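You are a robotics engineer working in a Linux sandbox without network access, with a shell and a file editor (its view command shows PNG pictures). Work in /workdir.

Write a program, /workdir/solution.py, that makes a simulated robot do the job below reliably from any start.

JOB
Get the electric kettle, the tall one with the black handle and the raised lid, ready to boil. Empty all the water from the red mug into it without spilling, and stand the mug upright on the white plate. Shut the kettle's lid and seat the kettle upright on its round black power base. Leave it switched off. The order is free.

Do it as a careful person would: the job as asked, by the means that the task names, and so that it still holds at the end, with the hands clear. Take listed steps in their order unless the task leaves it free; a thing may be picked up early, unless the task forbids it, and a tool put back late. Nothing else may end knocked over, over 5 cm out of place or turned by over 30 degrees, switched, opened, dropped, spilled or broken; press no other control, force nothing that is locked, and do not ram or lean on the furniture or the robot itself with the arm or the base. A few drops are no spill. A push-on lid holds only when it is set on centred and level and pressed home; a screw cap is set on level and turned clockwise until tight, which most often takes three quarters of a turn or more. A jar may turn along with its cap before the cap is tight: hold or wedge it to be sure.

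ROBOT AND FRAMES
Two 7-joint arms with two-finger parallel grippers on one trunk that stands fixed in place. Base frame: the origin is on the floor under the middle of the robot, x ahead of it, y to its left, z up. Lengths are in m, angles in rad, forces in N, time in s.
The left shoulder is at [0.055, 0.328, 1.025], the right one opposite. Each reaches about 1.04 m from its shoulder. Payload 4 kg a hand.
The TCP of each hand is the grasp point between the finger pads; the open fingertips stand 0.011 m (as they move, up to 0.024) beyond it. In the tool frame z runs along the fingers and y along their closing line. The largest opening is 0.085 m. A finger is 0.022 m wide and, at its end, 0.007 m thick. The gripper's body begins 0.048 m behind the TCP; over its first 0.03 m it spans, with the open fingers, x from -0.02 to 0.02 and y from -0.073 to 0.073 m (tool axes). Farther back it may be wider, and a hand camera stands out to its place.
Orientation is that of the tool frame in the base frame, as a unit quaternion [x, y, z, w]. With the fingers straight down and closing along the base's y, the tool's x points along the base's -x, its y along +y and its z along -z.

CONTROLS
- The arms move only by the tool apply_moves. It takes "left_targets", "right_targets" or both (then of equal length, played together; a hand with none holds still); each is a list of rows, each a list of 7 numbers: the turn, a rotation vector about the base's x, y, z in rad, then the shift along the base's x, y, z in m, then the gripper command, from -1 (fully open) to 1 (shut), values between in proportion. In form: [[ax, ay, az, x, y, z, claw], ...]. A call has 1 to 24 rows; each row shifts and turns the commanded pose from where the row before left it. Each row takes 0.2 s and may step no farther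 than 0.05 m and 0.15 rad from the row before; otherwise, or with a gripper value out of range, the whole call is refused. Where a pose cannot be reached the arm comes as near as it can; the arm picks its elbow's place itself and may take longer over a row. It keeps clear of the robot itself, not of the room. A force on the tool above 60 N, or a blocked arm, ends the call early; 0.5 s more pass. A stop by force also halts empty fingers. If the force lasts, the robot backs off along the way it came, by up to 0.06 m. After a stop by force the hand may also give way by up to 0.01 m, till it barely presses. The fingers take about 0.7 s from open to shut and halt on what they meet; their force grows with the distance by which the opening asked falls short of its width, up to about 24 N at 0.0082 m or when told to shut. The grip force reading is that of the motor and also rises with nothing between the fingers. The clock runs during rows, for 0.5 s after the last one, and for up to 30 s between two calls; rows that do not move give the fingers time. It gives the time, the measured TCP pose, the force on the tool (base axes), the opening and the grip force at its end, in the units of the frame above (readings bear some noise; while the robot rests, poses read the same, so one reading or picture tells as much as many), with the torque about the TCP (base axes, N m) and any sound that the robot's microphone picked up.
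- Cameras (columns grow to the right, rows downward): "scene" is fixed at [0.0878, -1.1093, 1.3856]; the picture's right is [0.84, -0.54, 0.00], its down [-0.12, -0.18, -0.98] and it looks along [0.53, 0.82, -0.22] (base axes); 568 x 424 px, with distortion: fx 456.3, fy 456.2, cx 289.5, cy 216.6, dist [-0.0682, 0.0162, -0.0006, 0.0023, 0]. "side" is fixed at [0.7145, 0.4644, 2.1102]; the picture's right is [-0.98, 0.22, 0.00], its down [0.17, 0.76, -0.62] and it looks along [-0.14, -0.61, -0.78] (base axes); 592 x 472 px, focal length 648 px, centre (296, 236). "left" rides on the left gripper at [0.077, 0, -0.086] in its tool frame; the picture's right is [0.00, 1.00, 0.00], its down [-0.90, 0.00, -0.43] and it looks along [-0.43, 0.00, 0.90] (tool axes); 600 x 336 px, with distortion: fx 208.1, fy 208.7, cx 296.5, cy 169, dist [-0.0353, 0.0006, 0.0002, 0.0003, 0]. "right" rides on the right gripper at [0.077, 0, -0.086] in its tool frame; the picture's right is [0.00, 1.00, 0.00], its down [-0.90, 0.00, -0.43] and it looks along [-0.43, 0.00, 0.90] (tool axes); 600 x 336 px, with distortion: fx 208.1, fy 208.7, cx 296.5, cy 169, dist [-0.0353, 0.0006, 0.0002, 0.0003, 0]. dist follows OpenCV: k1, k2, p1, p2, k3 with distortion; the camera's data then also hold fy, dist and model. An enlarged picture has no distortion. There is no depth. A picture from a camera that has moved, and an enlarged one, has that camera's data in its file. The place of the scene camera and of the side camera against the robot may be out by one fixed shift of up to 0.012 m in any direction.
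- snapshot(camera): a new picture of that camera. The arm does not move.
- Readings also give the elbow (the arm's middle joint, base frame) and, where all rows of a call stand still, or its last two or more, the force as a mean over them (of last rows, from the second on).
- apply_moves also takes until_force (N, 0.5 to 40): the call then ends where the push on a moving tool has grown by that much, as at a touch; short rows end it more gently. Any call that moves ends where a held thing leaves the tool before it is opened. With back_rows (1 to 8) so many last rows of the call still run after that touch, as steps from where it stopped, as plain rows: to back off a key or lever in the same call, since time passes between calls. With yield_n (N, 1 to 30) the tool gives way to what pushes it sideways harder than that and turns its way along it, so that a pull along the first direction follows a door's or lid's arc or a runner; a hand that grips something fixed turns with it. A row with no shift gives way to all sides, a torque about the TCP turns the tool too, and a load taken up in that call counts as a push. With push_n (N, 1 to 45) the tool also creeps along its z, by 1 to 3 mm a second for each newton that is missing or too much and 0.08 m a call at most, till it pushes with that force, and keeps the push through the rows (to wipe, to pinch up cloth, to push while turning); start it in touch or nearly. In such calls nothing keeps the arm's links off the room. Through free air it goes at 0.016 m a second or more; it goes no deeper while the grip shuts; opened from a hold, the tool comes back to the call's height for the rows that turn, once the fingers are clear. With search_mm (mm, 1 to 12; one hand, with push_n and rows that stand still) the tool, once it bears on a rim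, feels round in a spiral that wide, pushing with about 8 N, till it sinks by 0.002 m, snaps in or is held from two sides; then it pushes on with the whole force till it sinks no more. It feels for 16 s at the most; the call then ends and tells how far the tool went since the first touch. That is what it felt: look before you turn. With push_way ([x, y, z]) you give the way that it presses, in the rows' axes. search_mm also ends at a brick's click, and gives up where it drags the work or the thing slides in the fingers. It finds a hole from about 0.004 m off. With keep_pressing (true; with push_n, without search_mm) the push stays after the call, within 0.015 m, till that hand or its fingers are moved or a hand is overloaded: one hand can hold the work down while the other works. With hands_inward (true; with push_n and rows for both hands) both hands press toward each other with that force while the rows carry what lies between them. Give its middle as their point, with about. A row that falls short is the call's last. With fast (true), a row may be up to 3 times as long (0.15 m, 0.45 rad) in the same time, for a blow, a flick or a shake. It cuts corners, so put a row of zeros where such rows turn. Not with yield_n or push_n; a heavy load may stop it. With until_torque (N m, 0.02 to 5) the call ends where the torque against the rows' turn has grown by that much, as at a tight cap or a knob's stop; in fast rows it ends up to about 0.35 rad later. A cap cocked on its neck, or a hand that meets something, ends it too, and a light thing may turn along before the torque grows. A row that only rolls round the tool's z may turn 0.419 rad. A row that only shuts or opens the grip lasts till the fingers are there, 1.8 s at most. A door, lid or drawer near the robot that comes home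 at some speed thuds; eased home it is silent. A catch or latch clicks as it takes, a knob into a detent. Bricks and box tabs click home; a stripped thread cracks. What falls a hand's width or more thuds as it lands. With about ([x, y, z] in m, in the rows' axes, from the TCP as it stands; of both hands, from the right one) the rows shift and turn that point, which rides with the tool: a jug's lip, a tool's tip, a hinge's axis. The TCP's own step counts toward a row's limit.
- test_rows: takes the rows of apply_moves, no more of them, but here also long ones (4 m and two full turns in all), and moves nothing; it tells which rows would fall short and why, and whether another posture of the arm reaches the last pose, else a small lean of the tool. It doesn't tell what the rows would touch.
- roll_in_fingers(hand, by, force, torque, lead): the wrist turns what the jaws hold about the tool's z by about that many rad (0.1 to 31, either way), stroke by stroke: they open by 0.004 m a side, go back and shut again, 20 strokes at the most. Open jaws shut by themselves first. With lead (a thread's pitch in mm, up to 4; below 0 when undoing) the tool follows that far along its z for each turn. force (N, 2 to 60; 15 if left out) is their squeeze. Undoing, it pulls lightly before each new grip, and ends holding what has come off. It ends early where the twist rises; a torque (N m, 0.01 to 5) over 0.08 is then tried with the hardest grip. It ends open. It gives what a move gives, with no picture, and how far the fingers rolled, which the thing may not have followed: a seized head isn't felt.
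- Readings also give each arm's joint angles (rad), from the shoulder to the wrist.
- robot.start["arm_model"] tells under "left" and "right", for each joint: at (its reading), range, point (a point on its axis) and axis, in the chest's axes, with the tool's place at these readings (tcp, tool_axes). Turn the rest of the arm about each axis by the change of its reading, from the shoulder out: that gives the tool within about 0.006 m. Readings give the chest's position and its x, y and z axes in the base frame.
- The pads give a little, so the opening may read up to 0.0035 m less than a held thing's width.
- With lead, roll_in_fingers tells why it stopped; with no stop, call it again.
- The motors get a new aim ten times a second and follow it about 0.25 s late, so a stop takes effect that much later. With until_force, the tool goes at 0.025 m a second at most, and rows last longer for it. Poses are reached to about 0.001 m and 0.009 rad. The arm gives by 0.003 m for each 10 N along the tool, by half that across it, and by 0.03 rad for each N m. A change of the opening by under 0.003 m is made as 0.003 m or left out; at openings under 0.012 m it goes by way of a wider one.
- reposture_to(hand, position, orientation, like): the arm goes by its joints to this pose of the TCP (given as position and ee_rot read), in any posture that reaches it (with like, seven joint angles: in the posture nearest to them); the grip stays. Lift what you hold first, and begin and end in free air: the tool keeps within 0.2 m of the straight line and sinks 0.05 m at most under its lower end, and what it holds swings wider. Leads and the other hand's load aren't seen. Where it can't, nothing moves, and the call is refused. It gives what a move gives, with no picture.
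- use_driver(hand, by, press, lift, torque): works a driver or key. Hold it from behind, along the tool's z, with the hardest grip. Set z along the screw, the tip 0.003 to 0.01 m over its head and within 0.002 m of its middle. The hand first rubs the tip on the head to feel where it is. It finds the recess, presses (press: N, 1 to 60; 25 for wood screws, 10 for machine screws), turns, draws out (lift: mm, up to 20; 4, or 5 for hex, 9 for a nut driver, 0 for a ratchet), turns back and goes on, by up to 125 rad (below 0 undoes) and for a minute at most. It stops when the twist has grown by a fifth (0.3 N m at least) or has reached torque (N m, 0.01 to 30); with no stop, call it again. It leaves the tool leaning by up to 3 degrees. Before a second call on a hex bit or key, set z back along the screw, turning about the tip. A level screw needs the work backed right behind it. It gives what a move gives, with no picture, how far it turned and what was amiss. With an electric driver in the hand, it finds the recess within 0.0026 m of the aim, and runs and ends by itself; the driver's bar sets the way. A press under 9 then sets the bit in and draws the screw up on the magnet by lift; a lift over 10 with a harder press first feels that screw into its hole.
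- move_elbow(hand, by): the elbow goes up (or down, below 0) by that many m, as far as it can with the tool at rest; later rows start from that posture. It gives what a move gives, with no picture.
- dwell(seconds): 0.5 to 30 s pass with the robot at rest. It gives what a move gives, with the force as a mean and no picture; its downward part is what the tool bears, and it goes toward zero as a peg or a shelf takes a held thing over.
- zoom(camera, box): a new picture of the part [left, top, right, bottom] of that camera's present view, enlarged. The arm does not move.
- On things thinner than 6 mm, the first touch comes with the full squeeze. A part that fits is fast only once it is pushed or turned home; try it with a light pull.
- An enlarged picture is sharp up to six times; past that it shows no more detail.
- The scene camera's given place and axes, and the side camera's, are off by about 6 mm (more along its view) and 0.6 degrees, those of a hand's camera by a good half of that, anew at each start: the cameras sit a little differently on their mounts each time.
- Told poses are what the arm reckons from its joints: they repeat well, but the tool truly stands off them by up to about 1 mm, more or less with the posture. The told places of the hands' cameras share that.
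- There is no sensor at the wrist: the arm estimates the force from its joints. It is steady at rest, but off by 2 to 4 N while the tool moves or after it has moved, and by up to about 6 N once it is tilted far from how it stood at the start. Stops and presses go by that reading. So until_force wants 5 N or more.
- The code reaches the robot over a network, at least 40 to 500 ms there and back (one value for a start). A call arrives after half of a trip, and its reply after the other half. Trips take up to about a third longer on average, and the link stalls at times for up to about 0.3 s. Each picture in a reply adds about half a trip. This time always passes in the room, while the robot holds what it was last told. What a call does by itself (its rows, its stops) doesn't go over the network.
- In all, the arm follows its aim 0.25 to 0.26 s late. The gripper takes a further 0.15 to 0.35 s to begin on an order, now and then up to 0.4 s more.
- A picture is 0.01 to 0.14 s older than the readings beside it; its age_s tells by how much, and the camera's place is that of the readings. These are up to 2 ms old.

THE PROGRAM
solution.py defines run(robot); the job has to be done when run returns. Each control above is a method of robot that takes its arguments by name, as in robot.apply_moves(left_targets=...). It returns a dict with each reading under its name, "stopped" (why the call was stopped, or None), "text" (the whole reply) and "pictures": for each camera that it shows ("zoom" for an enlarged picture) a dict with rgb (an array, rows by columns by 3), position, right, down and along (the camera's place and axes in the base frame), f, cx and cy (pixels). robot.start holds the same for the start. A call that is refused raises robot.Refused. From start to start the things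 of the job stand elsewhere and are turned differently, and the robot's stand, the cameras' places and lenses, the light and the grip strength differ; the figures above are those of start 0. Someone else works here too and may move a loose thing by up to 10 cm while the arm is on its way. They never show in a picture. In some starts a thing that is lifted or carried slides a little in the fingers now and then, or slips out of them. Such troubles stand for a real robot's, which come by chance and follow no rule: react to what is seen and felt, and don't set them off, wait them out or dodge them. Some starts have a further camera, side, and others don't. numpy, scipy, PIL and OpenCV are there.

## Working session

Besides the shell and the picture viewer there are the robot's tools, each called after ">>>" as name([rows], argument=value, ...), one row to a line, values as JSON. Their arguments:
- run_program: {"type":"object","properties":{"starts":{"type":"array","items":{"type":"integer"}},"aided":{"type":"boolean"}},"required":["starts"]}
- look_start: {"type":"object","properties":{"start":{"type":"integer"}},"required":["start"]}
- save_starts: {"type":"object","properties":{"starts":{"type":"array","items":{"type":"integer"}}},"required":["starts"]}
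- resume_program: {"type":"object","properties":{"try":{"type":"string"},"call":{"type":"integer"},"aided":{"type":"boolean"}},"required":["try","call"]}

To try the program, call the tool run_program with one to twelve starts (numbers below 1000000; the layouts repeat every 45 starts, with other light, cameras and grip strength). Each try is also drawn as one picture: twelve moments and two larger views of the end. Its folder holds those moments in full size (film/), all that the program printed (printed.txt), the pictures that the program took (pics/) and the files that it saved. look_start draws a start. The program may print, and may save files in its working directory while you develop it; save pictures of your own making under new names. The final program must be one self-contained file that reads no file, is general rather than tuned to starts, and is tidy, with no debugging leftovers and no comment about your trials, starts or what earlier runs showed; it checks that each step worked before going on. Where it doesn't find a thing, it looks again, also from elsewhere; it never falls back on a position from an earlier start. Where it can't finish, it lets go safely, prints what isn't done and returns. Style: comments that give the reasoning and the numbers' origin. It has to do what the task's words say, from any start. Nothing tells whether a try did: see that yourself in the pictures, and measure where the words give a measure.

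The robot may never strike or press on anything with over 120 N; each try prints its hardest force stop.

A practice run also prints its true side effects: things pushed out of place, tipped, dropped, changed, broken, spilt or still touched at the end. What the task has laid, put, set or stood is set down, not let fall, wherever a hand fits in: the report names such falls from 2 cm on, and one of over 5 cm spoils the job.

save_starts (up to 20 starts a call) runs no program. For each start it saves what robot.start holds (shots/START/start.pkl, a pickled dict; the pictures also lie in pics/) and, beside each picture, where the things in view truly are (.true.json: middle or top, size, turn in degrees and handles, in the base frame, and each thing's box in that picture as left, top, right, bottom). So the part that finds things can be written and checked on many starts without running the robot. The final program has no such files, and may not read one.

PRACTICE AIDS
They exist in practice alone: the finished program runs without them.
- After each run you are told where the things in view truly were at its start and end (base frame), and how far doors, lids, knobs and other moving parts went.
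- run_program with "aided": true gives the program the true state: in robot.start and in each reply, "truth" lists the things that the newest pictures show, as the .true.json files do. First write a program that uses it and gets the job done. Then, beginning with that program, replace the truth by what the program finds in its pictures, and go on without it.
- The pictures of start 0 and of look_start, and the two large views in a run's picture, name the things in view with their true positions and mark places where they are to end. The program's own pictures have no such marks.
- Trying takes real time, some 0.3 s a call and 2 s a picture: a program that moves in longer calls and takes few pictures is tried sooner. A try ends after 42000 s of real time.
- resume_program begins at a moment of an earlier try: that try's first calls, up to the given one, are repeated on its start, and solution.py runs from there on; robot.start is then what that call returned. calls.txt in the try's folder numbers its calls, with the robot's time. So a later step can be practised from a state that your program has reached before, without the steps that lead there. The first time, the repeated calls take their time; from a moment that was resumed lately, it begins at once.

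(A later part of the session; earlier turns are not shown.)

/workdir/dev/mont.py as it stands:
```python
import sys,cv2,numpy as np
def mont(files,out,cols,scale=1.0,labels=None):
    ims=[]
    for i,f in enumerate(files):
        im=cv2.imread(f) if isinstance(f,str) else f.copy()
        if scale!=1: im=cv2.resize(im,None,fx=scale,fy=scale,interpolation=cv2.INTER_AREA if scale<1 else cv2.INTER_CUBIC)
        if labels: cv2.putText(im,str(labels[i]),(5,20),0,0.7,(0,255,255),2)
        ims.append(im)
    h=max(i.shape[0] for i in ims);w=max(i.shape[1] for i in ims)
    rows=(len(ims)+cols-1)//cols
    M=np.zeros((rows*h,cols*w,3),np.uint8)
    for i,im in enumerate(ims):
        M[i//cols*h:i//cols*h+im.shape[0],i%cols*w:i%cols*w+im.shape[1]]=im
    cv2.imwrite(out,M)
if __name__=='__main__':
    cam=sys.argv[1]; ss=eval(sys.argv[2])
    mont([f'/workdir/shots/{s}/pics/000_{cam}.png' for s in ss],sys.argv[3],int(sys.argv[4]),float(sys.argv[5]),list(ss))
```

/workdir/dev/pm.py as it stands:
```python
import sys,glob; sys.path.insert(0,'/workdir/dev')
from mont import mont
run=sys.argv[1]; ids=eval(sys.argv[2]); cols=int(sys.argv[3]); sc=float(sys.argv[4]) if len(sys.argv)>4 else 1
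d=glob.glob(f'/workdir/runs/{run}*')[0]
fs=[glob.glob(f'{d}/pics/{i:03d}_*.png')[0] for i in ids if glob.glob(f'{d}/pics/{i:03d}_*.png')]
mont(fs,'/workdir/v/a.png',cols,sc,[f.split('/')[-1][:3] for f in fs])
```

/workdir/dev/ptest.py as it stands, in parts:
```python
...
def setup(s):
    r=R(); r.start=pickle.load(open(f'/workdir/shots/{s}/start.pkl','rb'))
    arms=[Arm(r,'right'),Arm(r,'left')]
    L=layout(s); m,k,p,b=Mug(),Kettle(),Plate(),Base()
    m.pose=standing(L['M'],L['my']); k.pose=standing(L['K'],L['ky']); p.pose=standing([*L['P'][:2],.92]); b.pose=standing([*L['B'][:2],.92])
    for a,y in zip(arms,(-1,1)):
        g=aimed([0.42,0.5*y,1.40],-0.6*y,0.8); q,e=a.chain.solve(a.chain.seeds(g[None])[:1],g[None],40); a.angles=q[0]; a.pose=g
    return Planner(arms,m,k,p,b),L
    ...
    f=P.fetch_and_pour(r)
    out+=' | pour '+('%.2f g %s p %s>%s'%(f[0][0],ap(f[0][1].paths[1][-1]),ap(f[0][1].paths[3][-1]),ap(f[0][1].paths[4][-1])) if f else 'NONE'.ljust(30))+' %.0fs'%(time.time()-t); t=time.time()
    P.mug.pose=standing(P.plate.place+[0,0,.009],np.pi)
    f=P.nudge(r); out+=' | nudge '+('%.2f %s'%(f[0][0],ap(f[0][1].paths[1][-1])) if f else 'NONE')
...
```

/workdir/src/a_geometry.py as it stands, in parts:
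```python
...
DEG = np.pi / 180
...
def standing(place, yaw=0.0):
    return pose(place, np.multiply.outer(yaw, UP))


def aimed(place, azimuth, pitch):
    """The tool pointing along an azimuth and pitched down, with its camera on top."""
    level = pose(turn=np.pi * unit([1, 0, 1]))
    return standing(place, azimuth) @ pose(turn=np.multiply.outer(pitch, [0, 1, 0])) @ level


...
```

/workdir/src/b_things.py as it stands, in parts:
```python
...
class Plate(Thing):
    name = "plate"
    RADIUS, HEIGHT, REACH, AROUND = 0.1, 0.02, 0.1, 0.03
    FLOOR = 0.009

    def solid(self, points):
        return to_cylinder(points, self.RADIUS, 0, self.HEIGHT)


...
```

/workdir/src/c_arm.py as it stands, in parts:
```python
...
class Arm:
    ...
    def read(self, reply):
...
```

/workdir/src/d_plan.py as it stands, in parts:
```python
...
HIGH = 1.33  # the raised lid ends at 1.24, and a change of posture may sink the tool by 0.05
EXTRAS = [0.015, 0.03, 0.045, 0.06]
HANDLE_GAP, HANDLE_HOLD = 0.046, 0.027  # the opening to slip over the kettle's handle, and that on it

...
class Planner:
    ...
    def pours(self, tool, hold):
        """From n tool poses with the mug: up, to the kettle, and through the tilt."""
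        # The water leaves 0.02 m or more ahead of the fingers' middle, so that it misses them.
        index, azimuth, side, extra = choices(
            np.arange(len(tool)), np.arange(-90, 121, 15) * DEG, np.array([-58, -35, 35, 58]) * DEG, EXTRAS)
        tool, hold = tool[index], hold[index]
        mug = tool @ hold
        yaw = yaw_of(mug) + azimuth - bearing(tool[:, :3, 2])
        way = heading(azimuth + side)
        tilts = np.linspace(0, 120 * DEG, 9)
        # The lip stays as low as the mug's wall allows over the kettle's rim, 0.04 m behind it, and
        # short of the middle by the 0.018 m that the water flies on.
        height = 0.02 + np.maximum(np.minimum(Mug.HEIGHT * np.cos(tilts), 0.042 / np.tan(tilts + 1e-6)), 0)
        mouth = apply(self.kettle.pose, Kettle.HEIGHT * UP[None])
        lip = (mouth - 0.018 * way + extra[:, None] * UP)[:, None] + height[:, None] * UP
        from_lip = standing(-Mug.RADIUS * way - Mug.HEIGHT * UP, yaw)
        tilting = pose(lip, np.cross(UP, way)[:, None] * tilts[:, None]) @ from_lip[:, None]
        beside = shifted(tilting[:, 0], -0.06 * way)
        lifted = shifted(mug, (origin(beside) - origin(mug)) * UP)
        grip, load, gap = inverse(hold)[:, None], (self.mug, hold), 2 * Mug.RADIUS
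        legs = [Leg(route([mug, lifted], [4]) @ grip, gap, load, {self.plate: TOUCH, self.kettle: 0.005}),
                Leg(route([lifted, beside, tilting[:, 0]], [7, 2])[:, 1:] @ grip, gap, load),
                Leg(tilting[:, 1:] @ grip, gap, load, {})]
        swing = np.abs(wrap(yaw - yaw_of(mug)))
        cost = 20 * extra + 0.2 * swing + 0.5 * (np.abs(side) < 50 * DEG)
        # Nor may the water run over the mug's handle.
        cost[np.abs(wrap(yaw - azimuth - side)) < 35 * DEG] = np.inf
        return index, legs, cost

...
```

>>> run_program(starts=[35,28,10], aided=true)

```text
start 35: the program ran to its end; ended at 87 s after 36 calls; force stops 0; side effects: none; picture: runs/014_start35/film.png
truly, at the start (base frame, m): mug middle [0.541, -0.249, 0.967], turned 34.0 degrees; electric kettle middle [0.565, -0.058, 1.031], turned 88.0 degrees; side plate middle [0.554, -0.455, 0.93], turned 15.0 degrees; kettle lid middle [0.565, -0.038, 1.195], turned to 81.9 degrees (shut 0.0, open 82.0); kettle base middle [0.831, -0.542, 0.931], turned -112.0 degrees; hob screw middle [0.586, 0.25, 0.923], turned -87.0 degrees; hob screw middle [0.612, 0.282, 0.923], turned 47.0 degrees; blanking cap middle [0.62, 0.47, 0.944], turned -90.0 degrees; gas union middle [0.62, 0.47, 0.935], turned -90.0 degrees; insulating tape middle [0.6, 0.12, 0.929], turned -90.0 degrees; tool drawer middle [0.515, 0.319, 0.774], slid to 0.0 (shut 0.0, open 0.42); hob screw middle [0.704, 0.32, 0.932], turned -90.0 degrees; cross-head screwdriver middle [0.55, 0.68, 0.934], turned 86.0 degrees; screw dish middle [0.72, 0.32, 0.933], turned -90.0 degrees; hob screw middle [0.724, 0.335, 0.927], turned 48.0 degrees; kettle switch middle [0.567, 0.009, 0.942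], turned to -0.0 degrees (shut 0.0, open 14.0)
truly, at the end (base frame, m): mug middle [0.573, -0.453, 0.974], turned 4.0 degrees; electric kettle middle [0.565, -0.058, 1.031], turned 88.0 degrees; side plate middle [0.554, -0.455, 0.93], turned 15.0 degrees; kettle lid middle [0.565, -0.038, 1.195], turned to 81.9 degrees (shut 0.0, open 82.0); kettle base middle [0.831, -0.542, 0.931], turned -112.0 degrees; blanking cap middle [0.62, 0.47, 0.944], turned -90.0 degrees
truly, parts that move: kettle lid turns from 0 (shut) to 82 (open) degrees: 81.9 at the start, 81.9 to 81.9 on the way, 81.9 at the end; tool drawer slides from 0 (shut) to 420 (open) mm: 0 at the start, 0 to 0 on the way, 0 at the end; kettle switch turns from 0 (shut) to 14 (open) degrees: -0 at the start, -0 to -0 on the way, 0 at the end; extension switch turns from -10 (shut) to 10 (open) degrees: 10 at the start, 10 to 10 on the way, 10 at the end
[[ 1.81 -0.68  1.7   1.01 -0.5   1.64  1.23]
 [-1.17  0.56 -1.    0.96 -0.77  1.75  1.37]] [1.32699334e-08 1.26189404e-08] True
[[ 0.14 -0.21  0.09  1.28  0.05  1.37 -0.03]
 [-0.17 -0.2  -0.1   1.28 -0.06  1.37  0.05]] [4.78653375e-11 7.00326536e-11] True
   [4] > every row is in reach
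1.5756965451575013 True True
t30.0 M([0.541, -0.249, 0.967], 34.0, 0) K([0.565, -0.058, 1.031], 88.0, 0) lid 81.9
at t32.9 M([0.541, -0.249, 0.967], 34.0, 0) K([0.565, -0.058, 1.031], 88.0, 0) lid 81.9
grip 0.0768 t34.9 M([0.541, -0.249, 0.968], 34.0, 0) K([0.565, -0.058, 1.031], 88.0, 0) lid 81.9
up 0.0768 t39.6 M([0.54, -0.249, 1.227], 34.0, 0) K([0.565, -0.058, 1.031], 88.0, 0) lid 81.9
there 0.0768 t43.4 M([0.605, -0.124, 1.227], 34.0, 1) K([0.565, -0.058, 1.031], 88.0, 0) lid 81.9
tilt 14 True 0.0768 [-1.6 -1.2 -4.7] t45.9 M([0.612, -0.135, 1.236], 34.0, 15) K([0.565, -0.058, 1.031], 88.0, 0) lid 81.9
tilt 29 True 0.0768 [-1.6 -0.6 -4. ] t48.6 M([0.615, -0.142, 1.23], 33.0, 30) K([0.565, -0.058, 1.031], 88.0, 0) lid 81.9
tilt 44 True 0.0768 [-1.2  0.  -5. ] t51.2 M([0.616, -0.144, 1.215], 32.0, 45) K([0.565, -0.058, 1.031], 88.0, 0) lid 81.9
tilt 59 True 0.0768 [-1.1 -0.1 -2.7] t53.9 M([0.617, -0.145, 1.213], 31.0, 60) K([0.565, -0.058, 1.031], 88.0, 0) lid 81.9
tilt 75 True 0.0768 [-1.8 -0.3 -3.1] t56.4 M([0.615, -0.141, 1.214], 29.0, 75) K([0.565, -0.058, 1.031], 88.0, 0) lid 81.9
tilt 89 True 0.0768 [-2.1 -0.5 -1.7] t59.0 M([0.61, -0.135, 1.216], 28.0, 90) K([0.565, -0.058, 1.031], 88.0, 0) lid 81.9
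tilt 104 True 0.0768 [-2.3 -0.3 -1.9] t61.5 M([0.606, -0.125, 1.226], 26.0, 104) K([0.565, -0.058, 1.031], 88.0, 0) lid 81.9
tilt 119 True 0.0768 [-2.7 -0.5 -1.9] t64.1 M([0.599, -0.113, 1.235], 25.0, 120) K([0.565, -0.058, 1.031], 88.0, 0) lid 81.9
   [34] > stopped in row 8 (right hand): the force on the tool changed by as much as was asked; the commanded pose now lies on the row's line, as far along as the tool got
stopped in row 8 (right hand): the force on the tool changed by as much as was asked; the commanded pose now lies on the row's line, as far along as the tool got t81.7 M([0.573, -0.453, 0.974], 4.0, 0) K([0.565, -0.058, 1.031], 88.0, 0) lid 81.9 [ 0.55437977 -0.45416934  0.92580099]
t87.1 M([0.573, -0.453, 0.974], 4.0, 0) K([0.565, -0.058, 1.031], 88.0, 0) lid 81.9

start 28: the program ran to its end; ended at 85 s after 36 calls; force stops 0; side effects: none; picture: runs/014_start28/film.png
truly, at the start (base frame, m): mug middle [0.601, -0.159, 0.967], turned 20.0 degrees; electric kettle middle [0.666, 0.061, 1.031], turned 74.0 degrees; side plate middle [0.647, -0.356, 0.93], turned -104.0 degrees; kettle lid middle [0.67, 0.08, 1.195], turned to 81.9 degrees (shut 0.0, open 82.0); kettle base middle [0.909, -0.503, 0.934], turned 101.0 degrees; hob screw middle [0.686, 0.35, 0.923], turned -87.0 degrees; hob screw middle [0.69, 0.44, 0.928], turned -90.0 degrees; hob screw middle [0.712, 0.382, 0.923], turned 47.0 degrees; insulating tape middle [0.7, 0.22, 0.929], turned -90.0 degrees; kettle switch middle [0.684, 0.125, 0.942], turned to -0.0 degrees (shut 0.0, open 14.0); tool drawer middle [0.615, 0.419, 0.774], slid to 0.0 (shut 0.0, open 0.42)
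truly, at the end (base frame, m): mug middle [0.667, -0.355, 0.974], turned 0.0 degrees; electric kettle middle [0.666, 0.061, 1.031], turned 74.0 degrees; side plate middle [0.647, -0.356, 0.93], turned -104.0 degrees; kettle lid middle [0.67, 0.08, 1.195], turned to 81.9 degrees (shut 0.0, open 82.0); kettle base middle [0.909, -0.503, 0.934], turned 101.0 degrees
truly, parts that move: kettle lid turns from 0 (shut) to 82 (open) degrees: 81.9 at the start, 81.9 to 81.9 on the way, 81.9 at the end; kettle switch turns from 0 (shut) to 14 (open) degrees: -0 at the start, -0 to -0 on the way, 0 at the end; tool drawer slides from 0 (shut) to 420 (open) mm: 0 at the start, 0 to 0 on the way, 0 at the end; extension switch turns from -10 (shut) to 10 (open) degrees: 10 at the start, 10 to 10 on the way, 10 at the end
[[ 1.81 -0.68  1.7   1.01 -0.5   1.64  1.23]
 [-1.17  0.56 -1.    0.96 -0.77  1.75  1.37]] [1.32865244e-08 1.26365048e-08] True
[[ 0.14 -0.21  0.09  1.28  0.05  1.37 -0.03]
 [-0.17 -0.2  -0.1   1.28 -0.06  1.37  0.05]] [4.82137855e-11 7.00442433e-11] True
   [4] > every row is in reach
2.017153035426302 True True
t29.2 M([0.601, -0.159, 0.967], 20.0, 0) K([0.666, 0.061, 1.031], 74.0, 0) lid 81.9
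at t32.0 M([0.601, -0.159, 0.967], 20.0, 0) K([0.666, 0.061, 1.031], 74.0, 0) lid 81.9
grip 0.0788 t33.9 M([0.601, -0.159, 0.968], 20.0, 0) K([0.666, 0.061, 1.031], 74.0, 0) lid 81.9
up 0.0788 t39.2 M([0.6, -0.158, 1.267], 20.0, 0) K([0.666, 0.061, 1.031], 74.0, 0) lid 81.9
there 0.0788 t43.0 M([0.69, -0.018, 1.267], 5.0, 0) K([0.666, 0.061, 1.031], 74.0, 0) lid 81.9
tilt 14 True 0.0788 [ 1.5 -0.4 -6.8] t45.2 M([0.693, -0.028, 1.275], 5.0, 15) K([0.666, 0.061, 1.031], 74.0, 0) lid 81.9
tilt 29 True 0.0788 [ 2.7  0.5 -6.6] t47.6 M([0.694, -0.036, 1.273], 6.0, 30) K([0.666, 0.061, 1.031], 74.0, 0) lid 81.9
tilt 44 True 0.0788 [ 1.7  0.1 -5.4] t50.0 M([0.695, -0.038, 1.256], 8.0, 45) K([0.666, 0.061, 1.031], 74.0, 0) lid 81.9
tilt 59 True 0.0788 [ 3.2 -0.9 -7.6] t52.4 M([0.695, -0.038, 1.256], 9.0, 60) K([0.666, 0.061, 1.031], 74.0, 0) lid 81.9
tilt 74 True 0.0788 [ 2.3  0.4 -6.4] t54.9 M([0.693, -0.034, 1.259], 11.0, 75) K([0.666, 0.061, 1.031], 74.0, 0) lid 81.9
tilt 89 True 0.0788 [ 3.2 -0.9 -3.9] t57.2 M([0.691, -0.024, 1.261], 13.0, 90) K([0.666, 0.061, 1.031], 74.0, 0) lid 81.9
tilt 104 True 0.0788 [ 2.6 -1.7 -5.9] t59.7 M([0.689, -0.012, 1.271], 15.0, 105) K([0.666, 0.061, 1.031], 74.0, 0) lid 81.9
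tilt 119 True 0.0788 [ 4.9 -1.6 -5.4] t62.0 M([0.686, 0.002, 1.278], 17.0, 120) K([0.666, 0.061, 1.031], 74.0, 0) lid 81.9
   [34] > stopped in row 8 (right hand): the force on the tool changed by as much as was asked; the commanded pose now lies on the row's line, as far along as the tool got
stopped in row 8 (right hand): the force on the tool changed by as much as was asked; the commanded pose now lies on the row's line, as far along as the tool got t79.4 M([0.667, -0.355, 0.974], 0.0, 0) K([0.666, 0.061, 1.031], 74.0, 0) lid 81.9 [ 0.64787209 -0.35559133  0.92550546]
t84.4 M([0.667, -0.355, 0.974], 0.0, 0) K([0.666, 0.061, 1.031], 74.0, 0) lid 81.9

start 10: the program ran to its end; ended at 84 s after 37 calls; force stops 0; side effects: none; picture: runs/014_start10/film.png
truly, at the start (base frame, m): mug middle [0.52, -0.185, 0.967], turned 25.0 degrees; electric kettle middle [0.631, -0.018, 1.031], turned 14.0 degrees; side plate middle [0.552, -0.497, 0.93], turned -91.0 degrees; kettle lid middle [0.65, -0.013, 1.195], turned to 81.9 degrees (shut 0.0, open 82.0); kettle base middle [0.788, -0.521, 0.931], turned -150.0 degrees; hob screw middle [0.586, 0.3, 0.923], turned -87.0 degrees; hob screw middle [0.59, 0.39, 0.928], turned -90.0 degrees; hob screw middle [0.612, 0.332, 0.923], turned 47.0 degrees; insulating tape middle [0.6, 0.17, 0.929], turned -90.0 degrees; tool drawer middle [0.515, 0.369, 0.774], slid to 0.0 (shut 0.0, open 0.42); hob screw middle [0.704, 0.37, 0.932], turned -90.0 degrees; screw dish middle [0.72, 0.37, 0.933], turned -90.0 degrees; hob screw middle [0.724, 0.385, 0.927], turned 48.0 degrees; cooker knob middle [0.725, 0.2, 0.931], turned 178.0 degrees; cooker knob middle [0.75, 0.28, 0.931], turned -115.0 degrees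; cross-head screwdriver middle [0.55, 0.73, 0.934], turned 86.0 degrees
truly, at the end (base frame, m): mug middle [0.57, -0.5, 0.974], turned -15.0 degrees; electric kettle middle [0.631, -0.018, 1.031], turned 14.0 degrees; side plate middle [0.552, -0.497, 0.93], turned -91.0 degrees; kettle lid middle [0.65, -0.013, 1.195], turned to 81.9 degrees (shut 0.0, open 82.0); kettle base middle [0.788, -0.521, 0.931], turned -150.0 degrees; microwave door middle [0.625, -0.863, 1.11], turned to 0.0 degrees (shut 0.0, open 95.0); hob screw middle [0.59, 0.39, 0.928], turned -90.0 degrees; hob screw middle [0.586, 0.3, 0.923], turned -87.0 degrees
truly, parts that move: kettle lid turns from 0 (shut) to 82 (open) degrees: 81.9 at the start, 81.9 to 81.9 on the way, 81.9 at the end; tool drawer slides from 0 (shut) to 420 (open) mm: 0 at the start, 0 to 0 on the way, 0 at the end; kettle switch turns from 0 (shut) to 14 (open) degrees: -0 at the start, -0 to -0 on the way, 0 at the end; microwave door turns from 0 (shut) to 95 (open) degrees: 0 at the start, 0 to 0 on the way, 0 at the end; extension switch turns from -10 (shut) to 10 (open) degrees: 10 at the start, 10 to 10 on the way, 10 at the end
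[[ 1.81 -0.68  1.7   1.02 -0.5   1.64  1.23]
 [-1.17  0.56 -1.    0.96 -0.77  1.75  1.37]] [1.32212134e-08 1.26060415e-08] True
[[ 0.14 -0.21  0.09  1.28  0.05  1.37 -0.03]
 [-0.17 -0.2  -0.1   1.28 -0.06  1.37  0.05]] [4.48188669e-11 6.91982366e-11] True
   [4] > every row is in reach
3.015149489693963 True True
t26.2 M([0.52, -0.185, 0.967], 25.0, 0) K([0.631, -0.018, 1.031], 14.0, 0) lid 81.9
at t29.0 M([0.52, -0.185, 0.967], 25.0, 0) K([0.631, -0.018, 1.031], 14.0, 0) lid 81.9
grip 0.0789 t30.9 M([0.519, -0.185, 0.968], 26.0, 0) K([0.631, -0.018, 1.031], 14.0, 0) lid 81.9
up 0.0789 t37.3 M([0.519, -0.183, 1.317], 26.0, 0) K([0.631, -0.018, 1.031], 14.0, 0) lid 81.9
there 0.0789 t41.3 M([0.635, -0.076, 1.318], 10.0, 0) K([0.631, -0.018, 1.031], 14.0, 0) lid 81.9
tilt 14 True 0.0789 [-0.6  0.  -5. ] t43.5 M([0.639, -0.086, 1.325], 10.0, 15) K([0.631, -0.018, 1.031], 14.0, 0) lid 81.9
tilt 29 True 0.0789 [-0.7 -0.3 -4.5] t46.0 M([0.64, -0.093, 1.321], 11.0, 30) K([0.631, -0.018, 1.031], 14.0, 0) lid 81.9
tilt 44 True 0.0789 [ 0.2 -1.8 -4. ] t48.4 M([0.64, -0.097, 1.305], 11.0, 45) K([0.631, -0.018, 1.031], 14.0, 0) lid 81.9
tilt 59 True 0.0789 [-0.8 -1.3 -4.1] t50.8 M([0.641, -0.096, 1.304], 12.0, 60) K([0.631, -0.018, 1.031], 14.0, 0) lid 81.9
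tilt 75 True 0.0789 [-1.1 -0.8 -3.9] t53.3 M([0.639, -0.091, 1.306], 13.0, 75) K([0.631, -0.018, 1.031], 14.0, 0) lid 81.9
tilt 89 True 0.0789 [ 1.  -1.2 -3. ] t55.7 M([0.638, -0.083, 1.308], 13.0, 90) K([0.631, -0.018, 1.031], 14.0, 0) lid 81.9
tilt 104 True 0.0789 [ 1.9 -0.4 -3.7] t58.1 M([0.635, -0.071, 1.319], 14.0, 105) K([0.631, -0.018, 1.031], 14.0, 0) lid 81.9
tilt 120 True 0.0789 [ 0.9 -1.8 -3.7] t60.6 M([0.632, -0.057, 1.326], 15.0, 120) K([0.631, -0.018, 1.031], 14.0, 0) lid 81.9
   [35] > stopped in row 9 (right hand): the force on the tool changed by as much as was asked; the commanded pose now lies on the row's line, as far along as the tool got
stopped in row 9 (right hand): the force on the tool changed by as much as was asked; the commanded pose now lies on the row's line, as far along as the tool got t79.0 M([0.57, -0.5, 0.974], -15.0, 0) K([0.631, -0.018, 1.031], 14.0, 0) lid 81.9 [ 0.55263993 -0.49573856  0.92619743]
t83.8 M([0.57, -0.5, 0.974], -15.0, 0) K([0.631, -0.018, 1.031], 14.0, 0) lid 81.9
```

```bash
cd /workdir && ls runs/014_start10/pics | grep png | tr '\n' ' '; python3 dev/pm.py 014_start10 "[1,2,4,5,6,7,8,10,11,12]" 3 0.85
```

```text
000_left.png 000_right.png 000_scene.png 000_side.png 009_right.png 016_right.png 020_zoom.png 022_zoom.png 025_zoom.png 027_zoom.png 029_zoom.png 032_zoom.png 034_zoom.png 037_zoom.png 039_right.png 042_right.png Traceback (most recent call last):
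  File "/workdir/dev/pm.py", line 6, in <module>
    mont(fs,'/workdir/v/a.png',cols,sc,[f.split('/')[-1][:3] for f in fs])
    ~~~~^^^^^^^^^^^^^^^^^^^^^^^^^^^^^^^^^^^^^^^^^^^^^^^^^^^^^^^^^^^^^^^^^^
  File "/workdir/dev/mont.py", line 9, in mont
    h=max(i.shape[0] for i in ims);w=max(i.shape[1] for i in ims)
ValueError: max() iterable argument is empty
```

View /workdir/v/a.png

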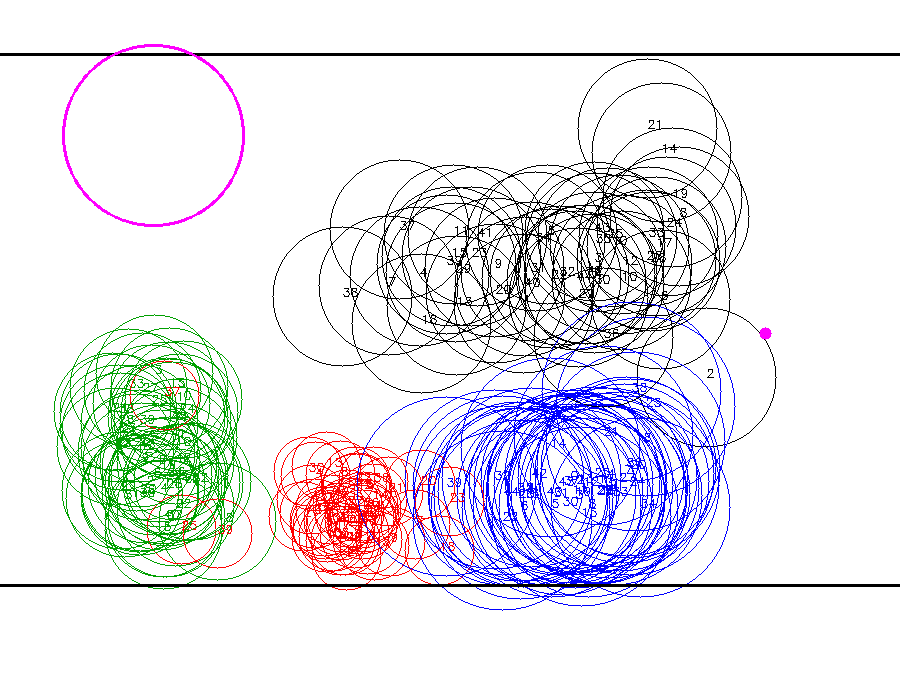

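```bash
cd /workdir && cat > dev/pm.py <<'E'
import sys,glob; sys.path.insert(0,'/workdir/dev')
from mont import mont
# usage: pm.py RUN "[indices by order, start pictures left out]" cols scale
run=sys.argv[1]; cols=int(sys.argv[3]); sc=float(sys.argv[4]) if len(sys.argv)>4 else 1
d=glob.glob(f'/workdir/runs/{run}*')[0]
al=[f for f in sorted(glob.glob(f'{d}/pics/*.png')) if '/000_' not in f]
ids=range(len(al)) if sys.argv[2]=='all' else eval(sys.argv[2])
fs=[al[i] for i in ids if -len(al)<=i<len(al)]
mont(fs,'/workdir/v/a.png',cols,sc,[f'{i}' for i in ids][:len(fs)]); print(len(al))
E
python3 dev/pm.py 014_start10 all 3 0.8
```

```text
12
```

View /workdir/v/a.png

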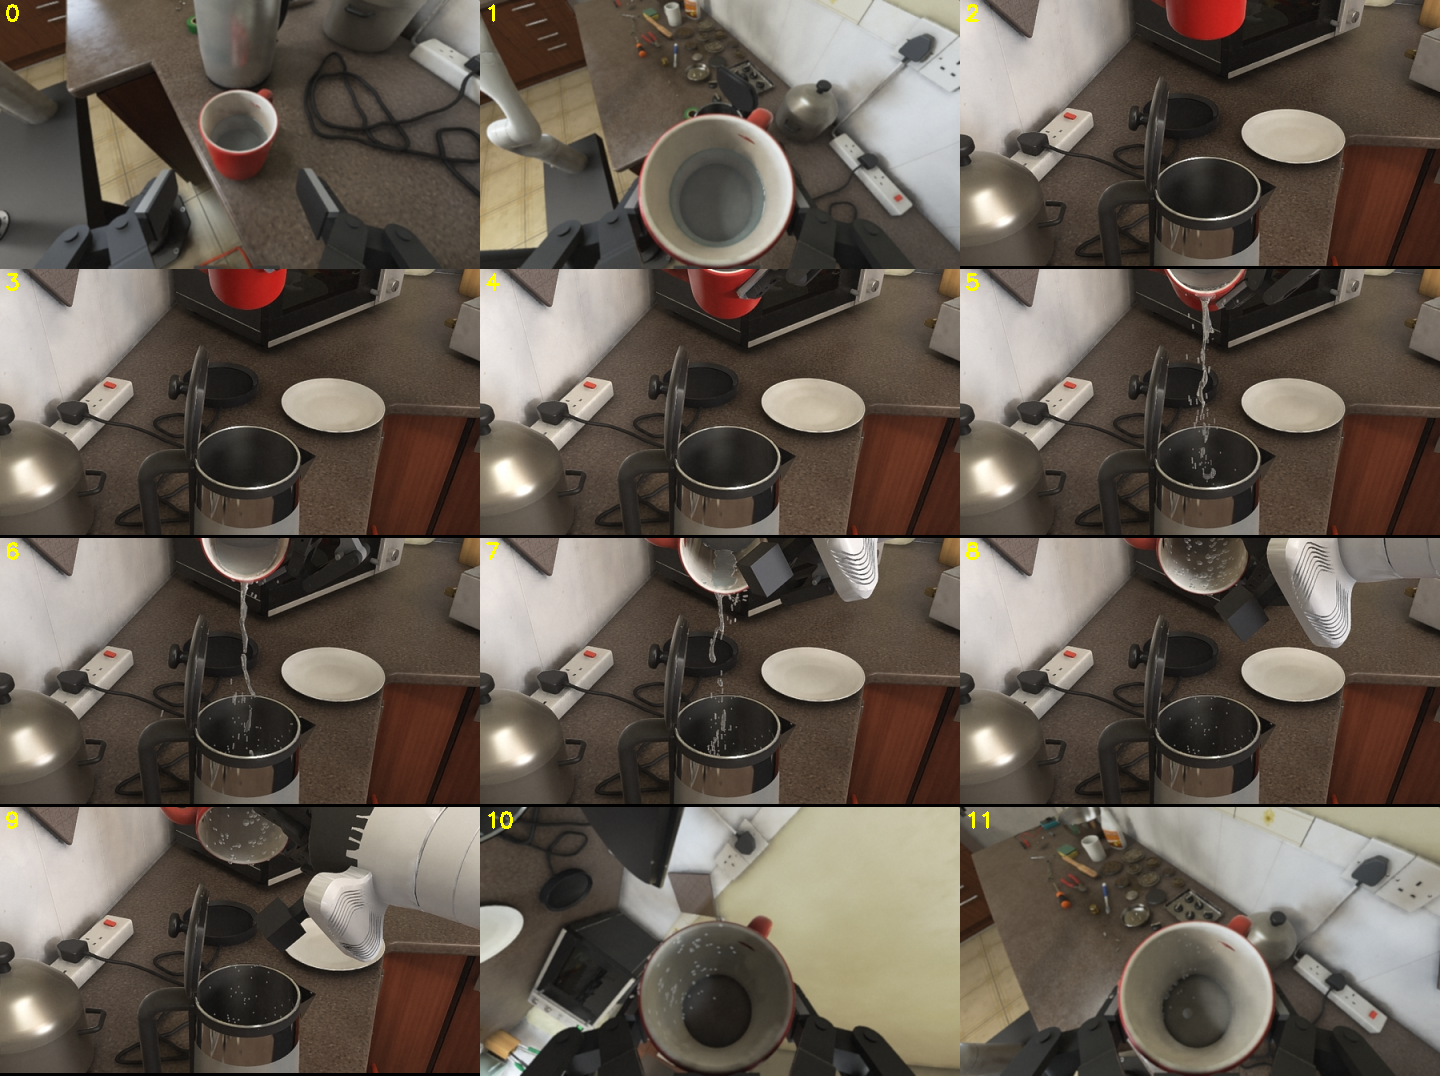

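```bash
cd /workdir
python3 - <<'E'
p='/workdir/src/d_plan.py'; s=open(p).read()
s=s.replace("EXTRAS = [0.015, 0.03, 0.045, 0.06]\n","").replace("EXTRAS)","[0, 0.02, 0.04, 0.07, 0.1])")
s=s.replace("np.linspace(0, 120 * DEG, 9)","np.linspace(0, 110 * DEG, 9)").replace("cost = 20 * extra","cost = 12 * extra")
open(p,'w').write(s)
p='/workdir/src/b_things.py'; s=open(p).read()
s=s.replace("FLOOR = 0.009","FLOOR = 0.0065")
open(p,'w').write(s)
p='/workdir/dev/ptest.py'; s=open(p).read()
s=s.replace("g=aimed([0.42,0.5*y,1.40],-0.6*y,0.8)","g=aimed([0.5,0.4*y,1.36],-1.3*y,0.35)")
s=s.replace("""'%.2f g %s p %s>%s'%(f[0][0],""","""'%.2f h%.2f g %s p %s>%s'%(f[0][0],f[0][1].paths[4][-1][2,3]-1.139,""")
s=s.replace("    P.mug.pose=standing(P.plate","    if len(sys.argv)>2: print(out,flush=True); continue\n    P.mug.pose=standing(P.plate")
open(p,'w').write(s)
E
export OMP_NUM_THREADS=1; (python3 dev/ptest.py "range(0,22)" p > v/p1.txt 2>&1 &  python3 dev/ptest.py "range(22,45)" p > v/p2.txt 2>&1; wait); cat v/p1.txt v/p2.txt
```

```text
 0 my  126 ky -170 | pour 3.67 h0.17 g   79/19 p    0/19>  63/20 1s
 1 my -165 ky -167 | pour 3.56 h0.17 g  -20/34 p   74/34>  -1/12 1s
 2 my  -28 ky  153 | pour 1.99 h0.17 g  -30/19 p   30/19> -33/20 3s
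 3 my  -20 ky  162 | pour 2.70 h0.14 g  -30/19 p   75/19>  11/20 1s
 4 my  -84 ky   23 | pour 1.99 h0.17 g   59/34 p   45/34> -31/12 1s
 5 my  -86 ky   80 | pour 1.67 h0.14 g   59/34 p   59/35> -16/12 0s
 6 my   -6 ky   20 | pour 1.56 h0.07 g  -40/19 p   45/19> 108/20 2s
 7 my -141 ky   73 | pour 3.24 h0.11 g   69/34 p   60/34> -16/12 2s
 8 my -138 ky    5 | pour 3.11 h0.16 g   29/54 p   29/54> -62/ 0 6s
 9 my    3 ky -105 | pour 2.74 h0.17 g  -40/19 p   15/19>  78/20 1s
10 my   25 ky   14 | pour 2.21 h0.17 g   59/34 p   45/34> -31/12 2s
11 my -122 ky  113 | pour 2.74 h0.14 g   89/34 p   59/35> -16/12 1s
12 my   14 ky  159 | pour 1.88 h0.14 g   59/19 p   75/19>  11/20 1s
13 my  -95 ky  -94 | pour 4.18 h0.17 g   49/34 p   14/35>  91/12 1s
14 my  147 ky  159 | pour 5.05 h0.17 g    0/34 p   75/34>  -1/12 1s
15 my   90 ky  123 | pour 2.74 h0.11 g   69/19 p   59/19>  -3/20 3s
16 my  108 ky  124 | pour 2.06 h0.11 g  -40/19 p   75/19>  11/20 3s
17 my  -62 ky  140 | pour 2.28 h0.14 g  -70/19 p   59/19>  -3/20 3s
18 my   49 ky    9 | pour 1.35 h0.07 g   49/19 p   29/19>  93/20 2s
19 my   -5 ky  -45 | pour 1.92 h0.14 g  -40/19 p   15/19>  78/20 2s
20 my   70 ky   -7 | pour 2.15 h0.07 g   49/19 p   15/19>  78/20 3s
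21 my  175 ky  -83 | pour 2.48 h0.17 g  -40/34 p    0/34>  76/12 1s
22 my   78 ky   78 | pour 1.16 h0.09 g   59/19 p   45/19> -18/20 2s
23 my  129 ky -107 | pour 3.50 h0.17 g  -80/34 p    0/34>  76/12 1s
24 my  103 ky   29 | pour 2.35 h0.07 g  -40/34 p   29/34> 106/12 4s
25 my   88 ky  -88 | pour 2.15 h0.17 g   79/34 p    0/34>  76/12 2s
26 my   42 ky  -87 | pour 3.10 h0.17 g   59/34 p   14/34>  91/12 1s
27 my  102 ky  172 | pour 1.95 h0.17 g   79/19 p   75/19>  11/20 2s
28 my   20 ky   74 | pour 1.25 h0.09 g   59/19 p   45/19> -18/20 1s
29 my   65 ky  -16 | pour 2.66 h0.17 g   59/34 p   29/34> -46/12 6s
30 my  -99 ky  -10 | pour 1.98 h0.14 g   49/34 p   14/34>  91/12 0s
31 my  -14 ky  -96 | pour 2.05 h0.17 g  -30/19 p   15/19>  78/20 1s
32 my  -90 ky -174 | pour 2.35 h0.17 g   59/34 p   59/34> -16/12 1s
33 my   50 ky -173 | pour 2.29 h0.17 g   79/19 p   75/19>  11/20 1s
34 my  -16 ky  138 | pour 1.58 h0.14 g  -20/19 p   59/19>  -3/20 1s
35 my   34 ky   88 | pour 1.17 h0.07 g   59/19 p   59/19>  -3/20 3s
36 my  131 ky -119 | pour NONE                           0s
37 my   94 ky   96 | pour NONE                           0s
38 my -174 ky -101 | pour 3.33 h0.17 g  -30/34 p    0/35>  76/12 1s
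39 my  -90 ky  -90 | pour 3.45 h0.17 g   59/34 p    0/34>  76/12 1s
40 my  -82 ky  -24 | pour 1.93 h0.14 g   69/34 p   14/34>  91/12 0s
41 my   19 ky -180 | pour 1.88 h0.17 g   59/19 p   59/19>  -3/20 1s
42 my -162 ky   39 | pour 2.23 h0.17 g   49/34 p   44/35> -31/12 3s
43 my    8 ky  166 | pour 2.34 h0.17 g   49/34 p   59/35> -16/12 1s
44 my  -90 ky   47 | pour 1.22 h0.07 g   59/34 p   44/34> -31/12 2s
```

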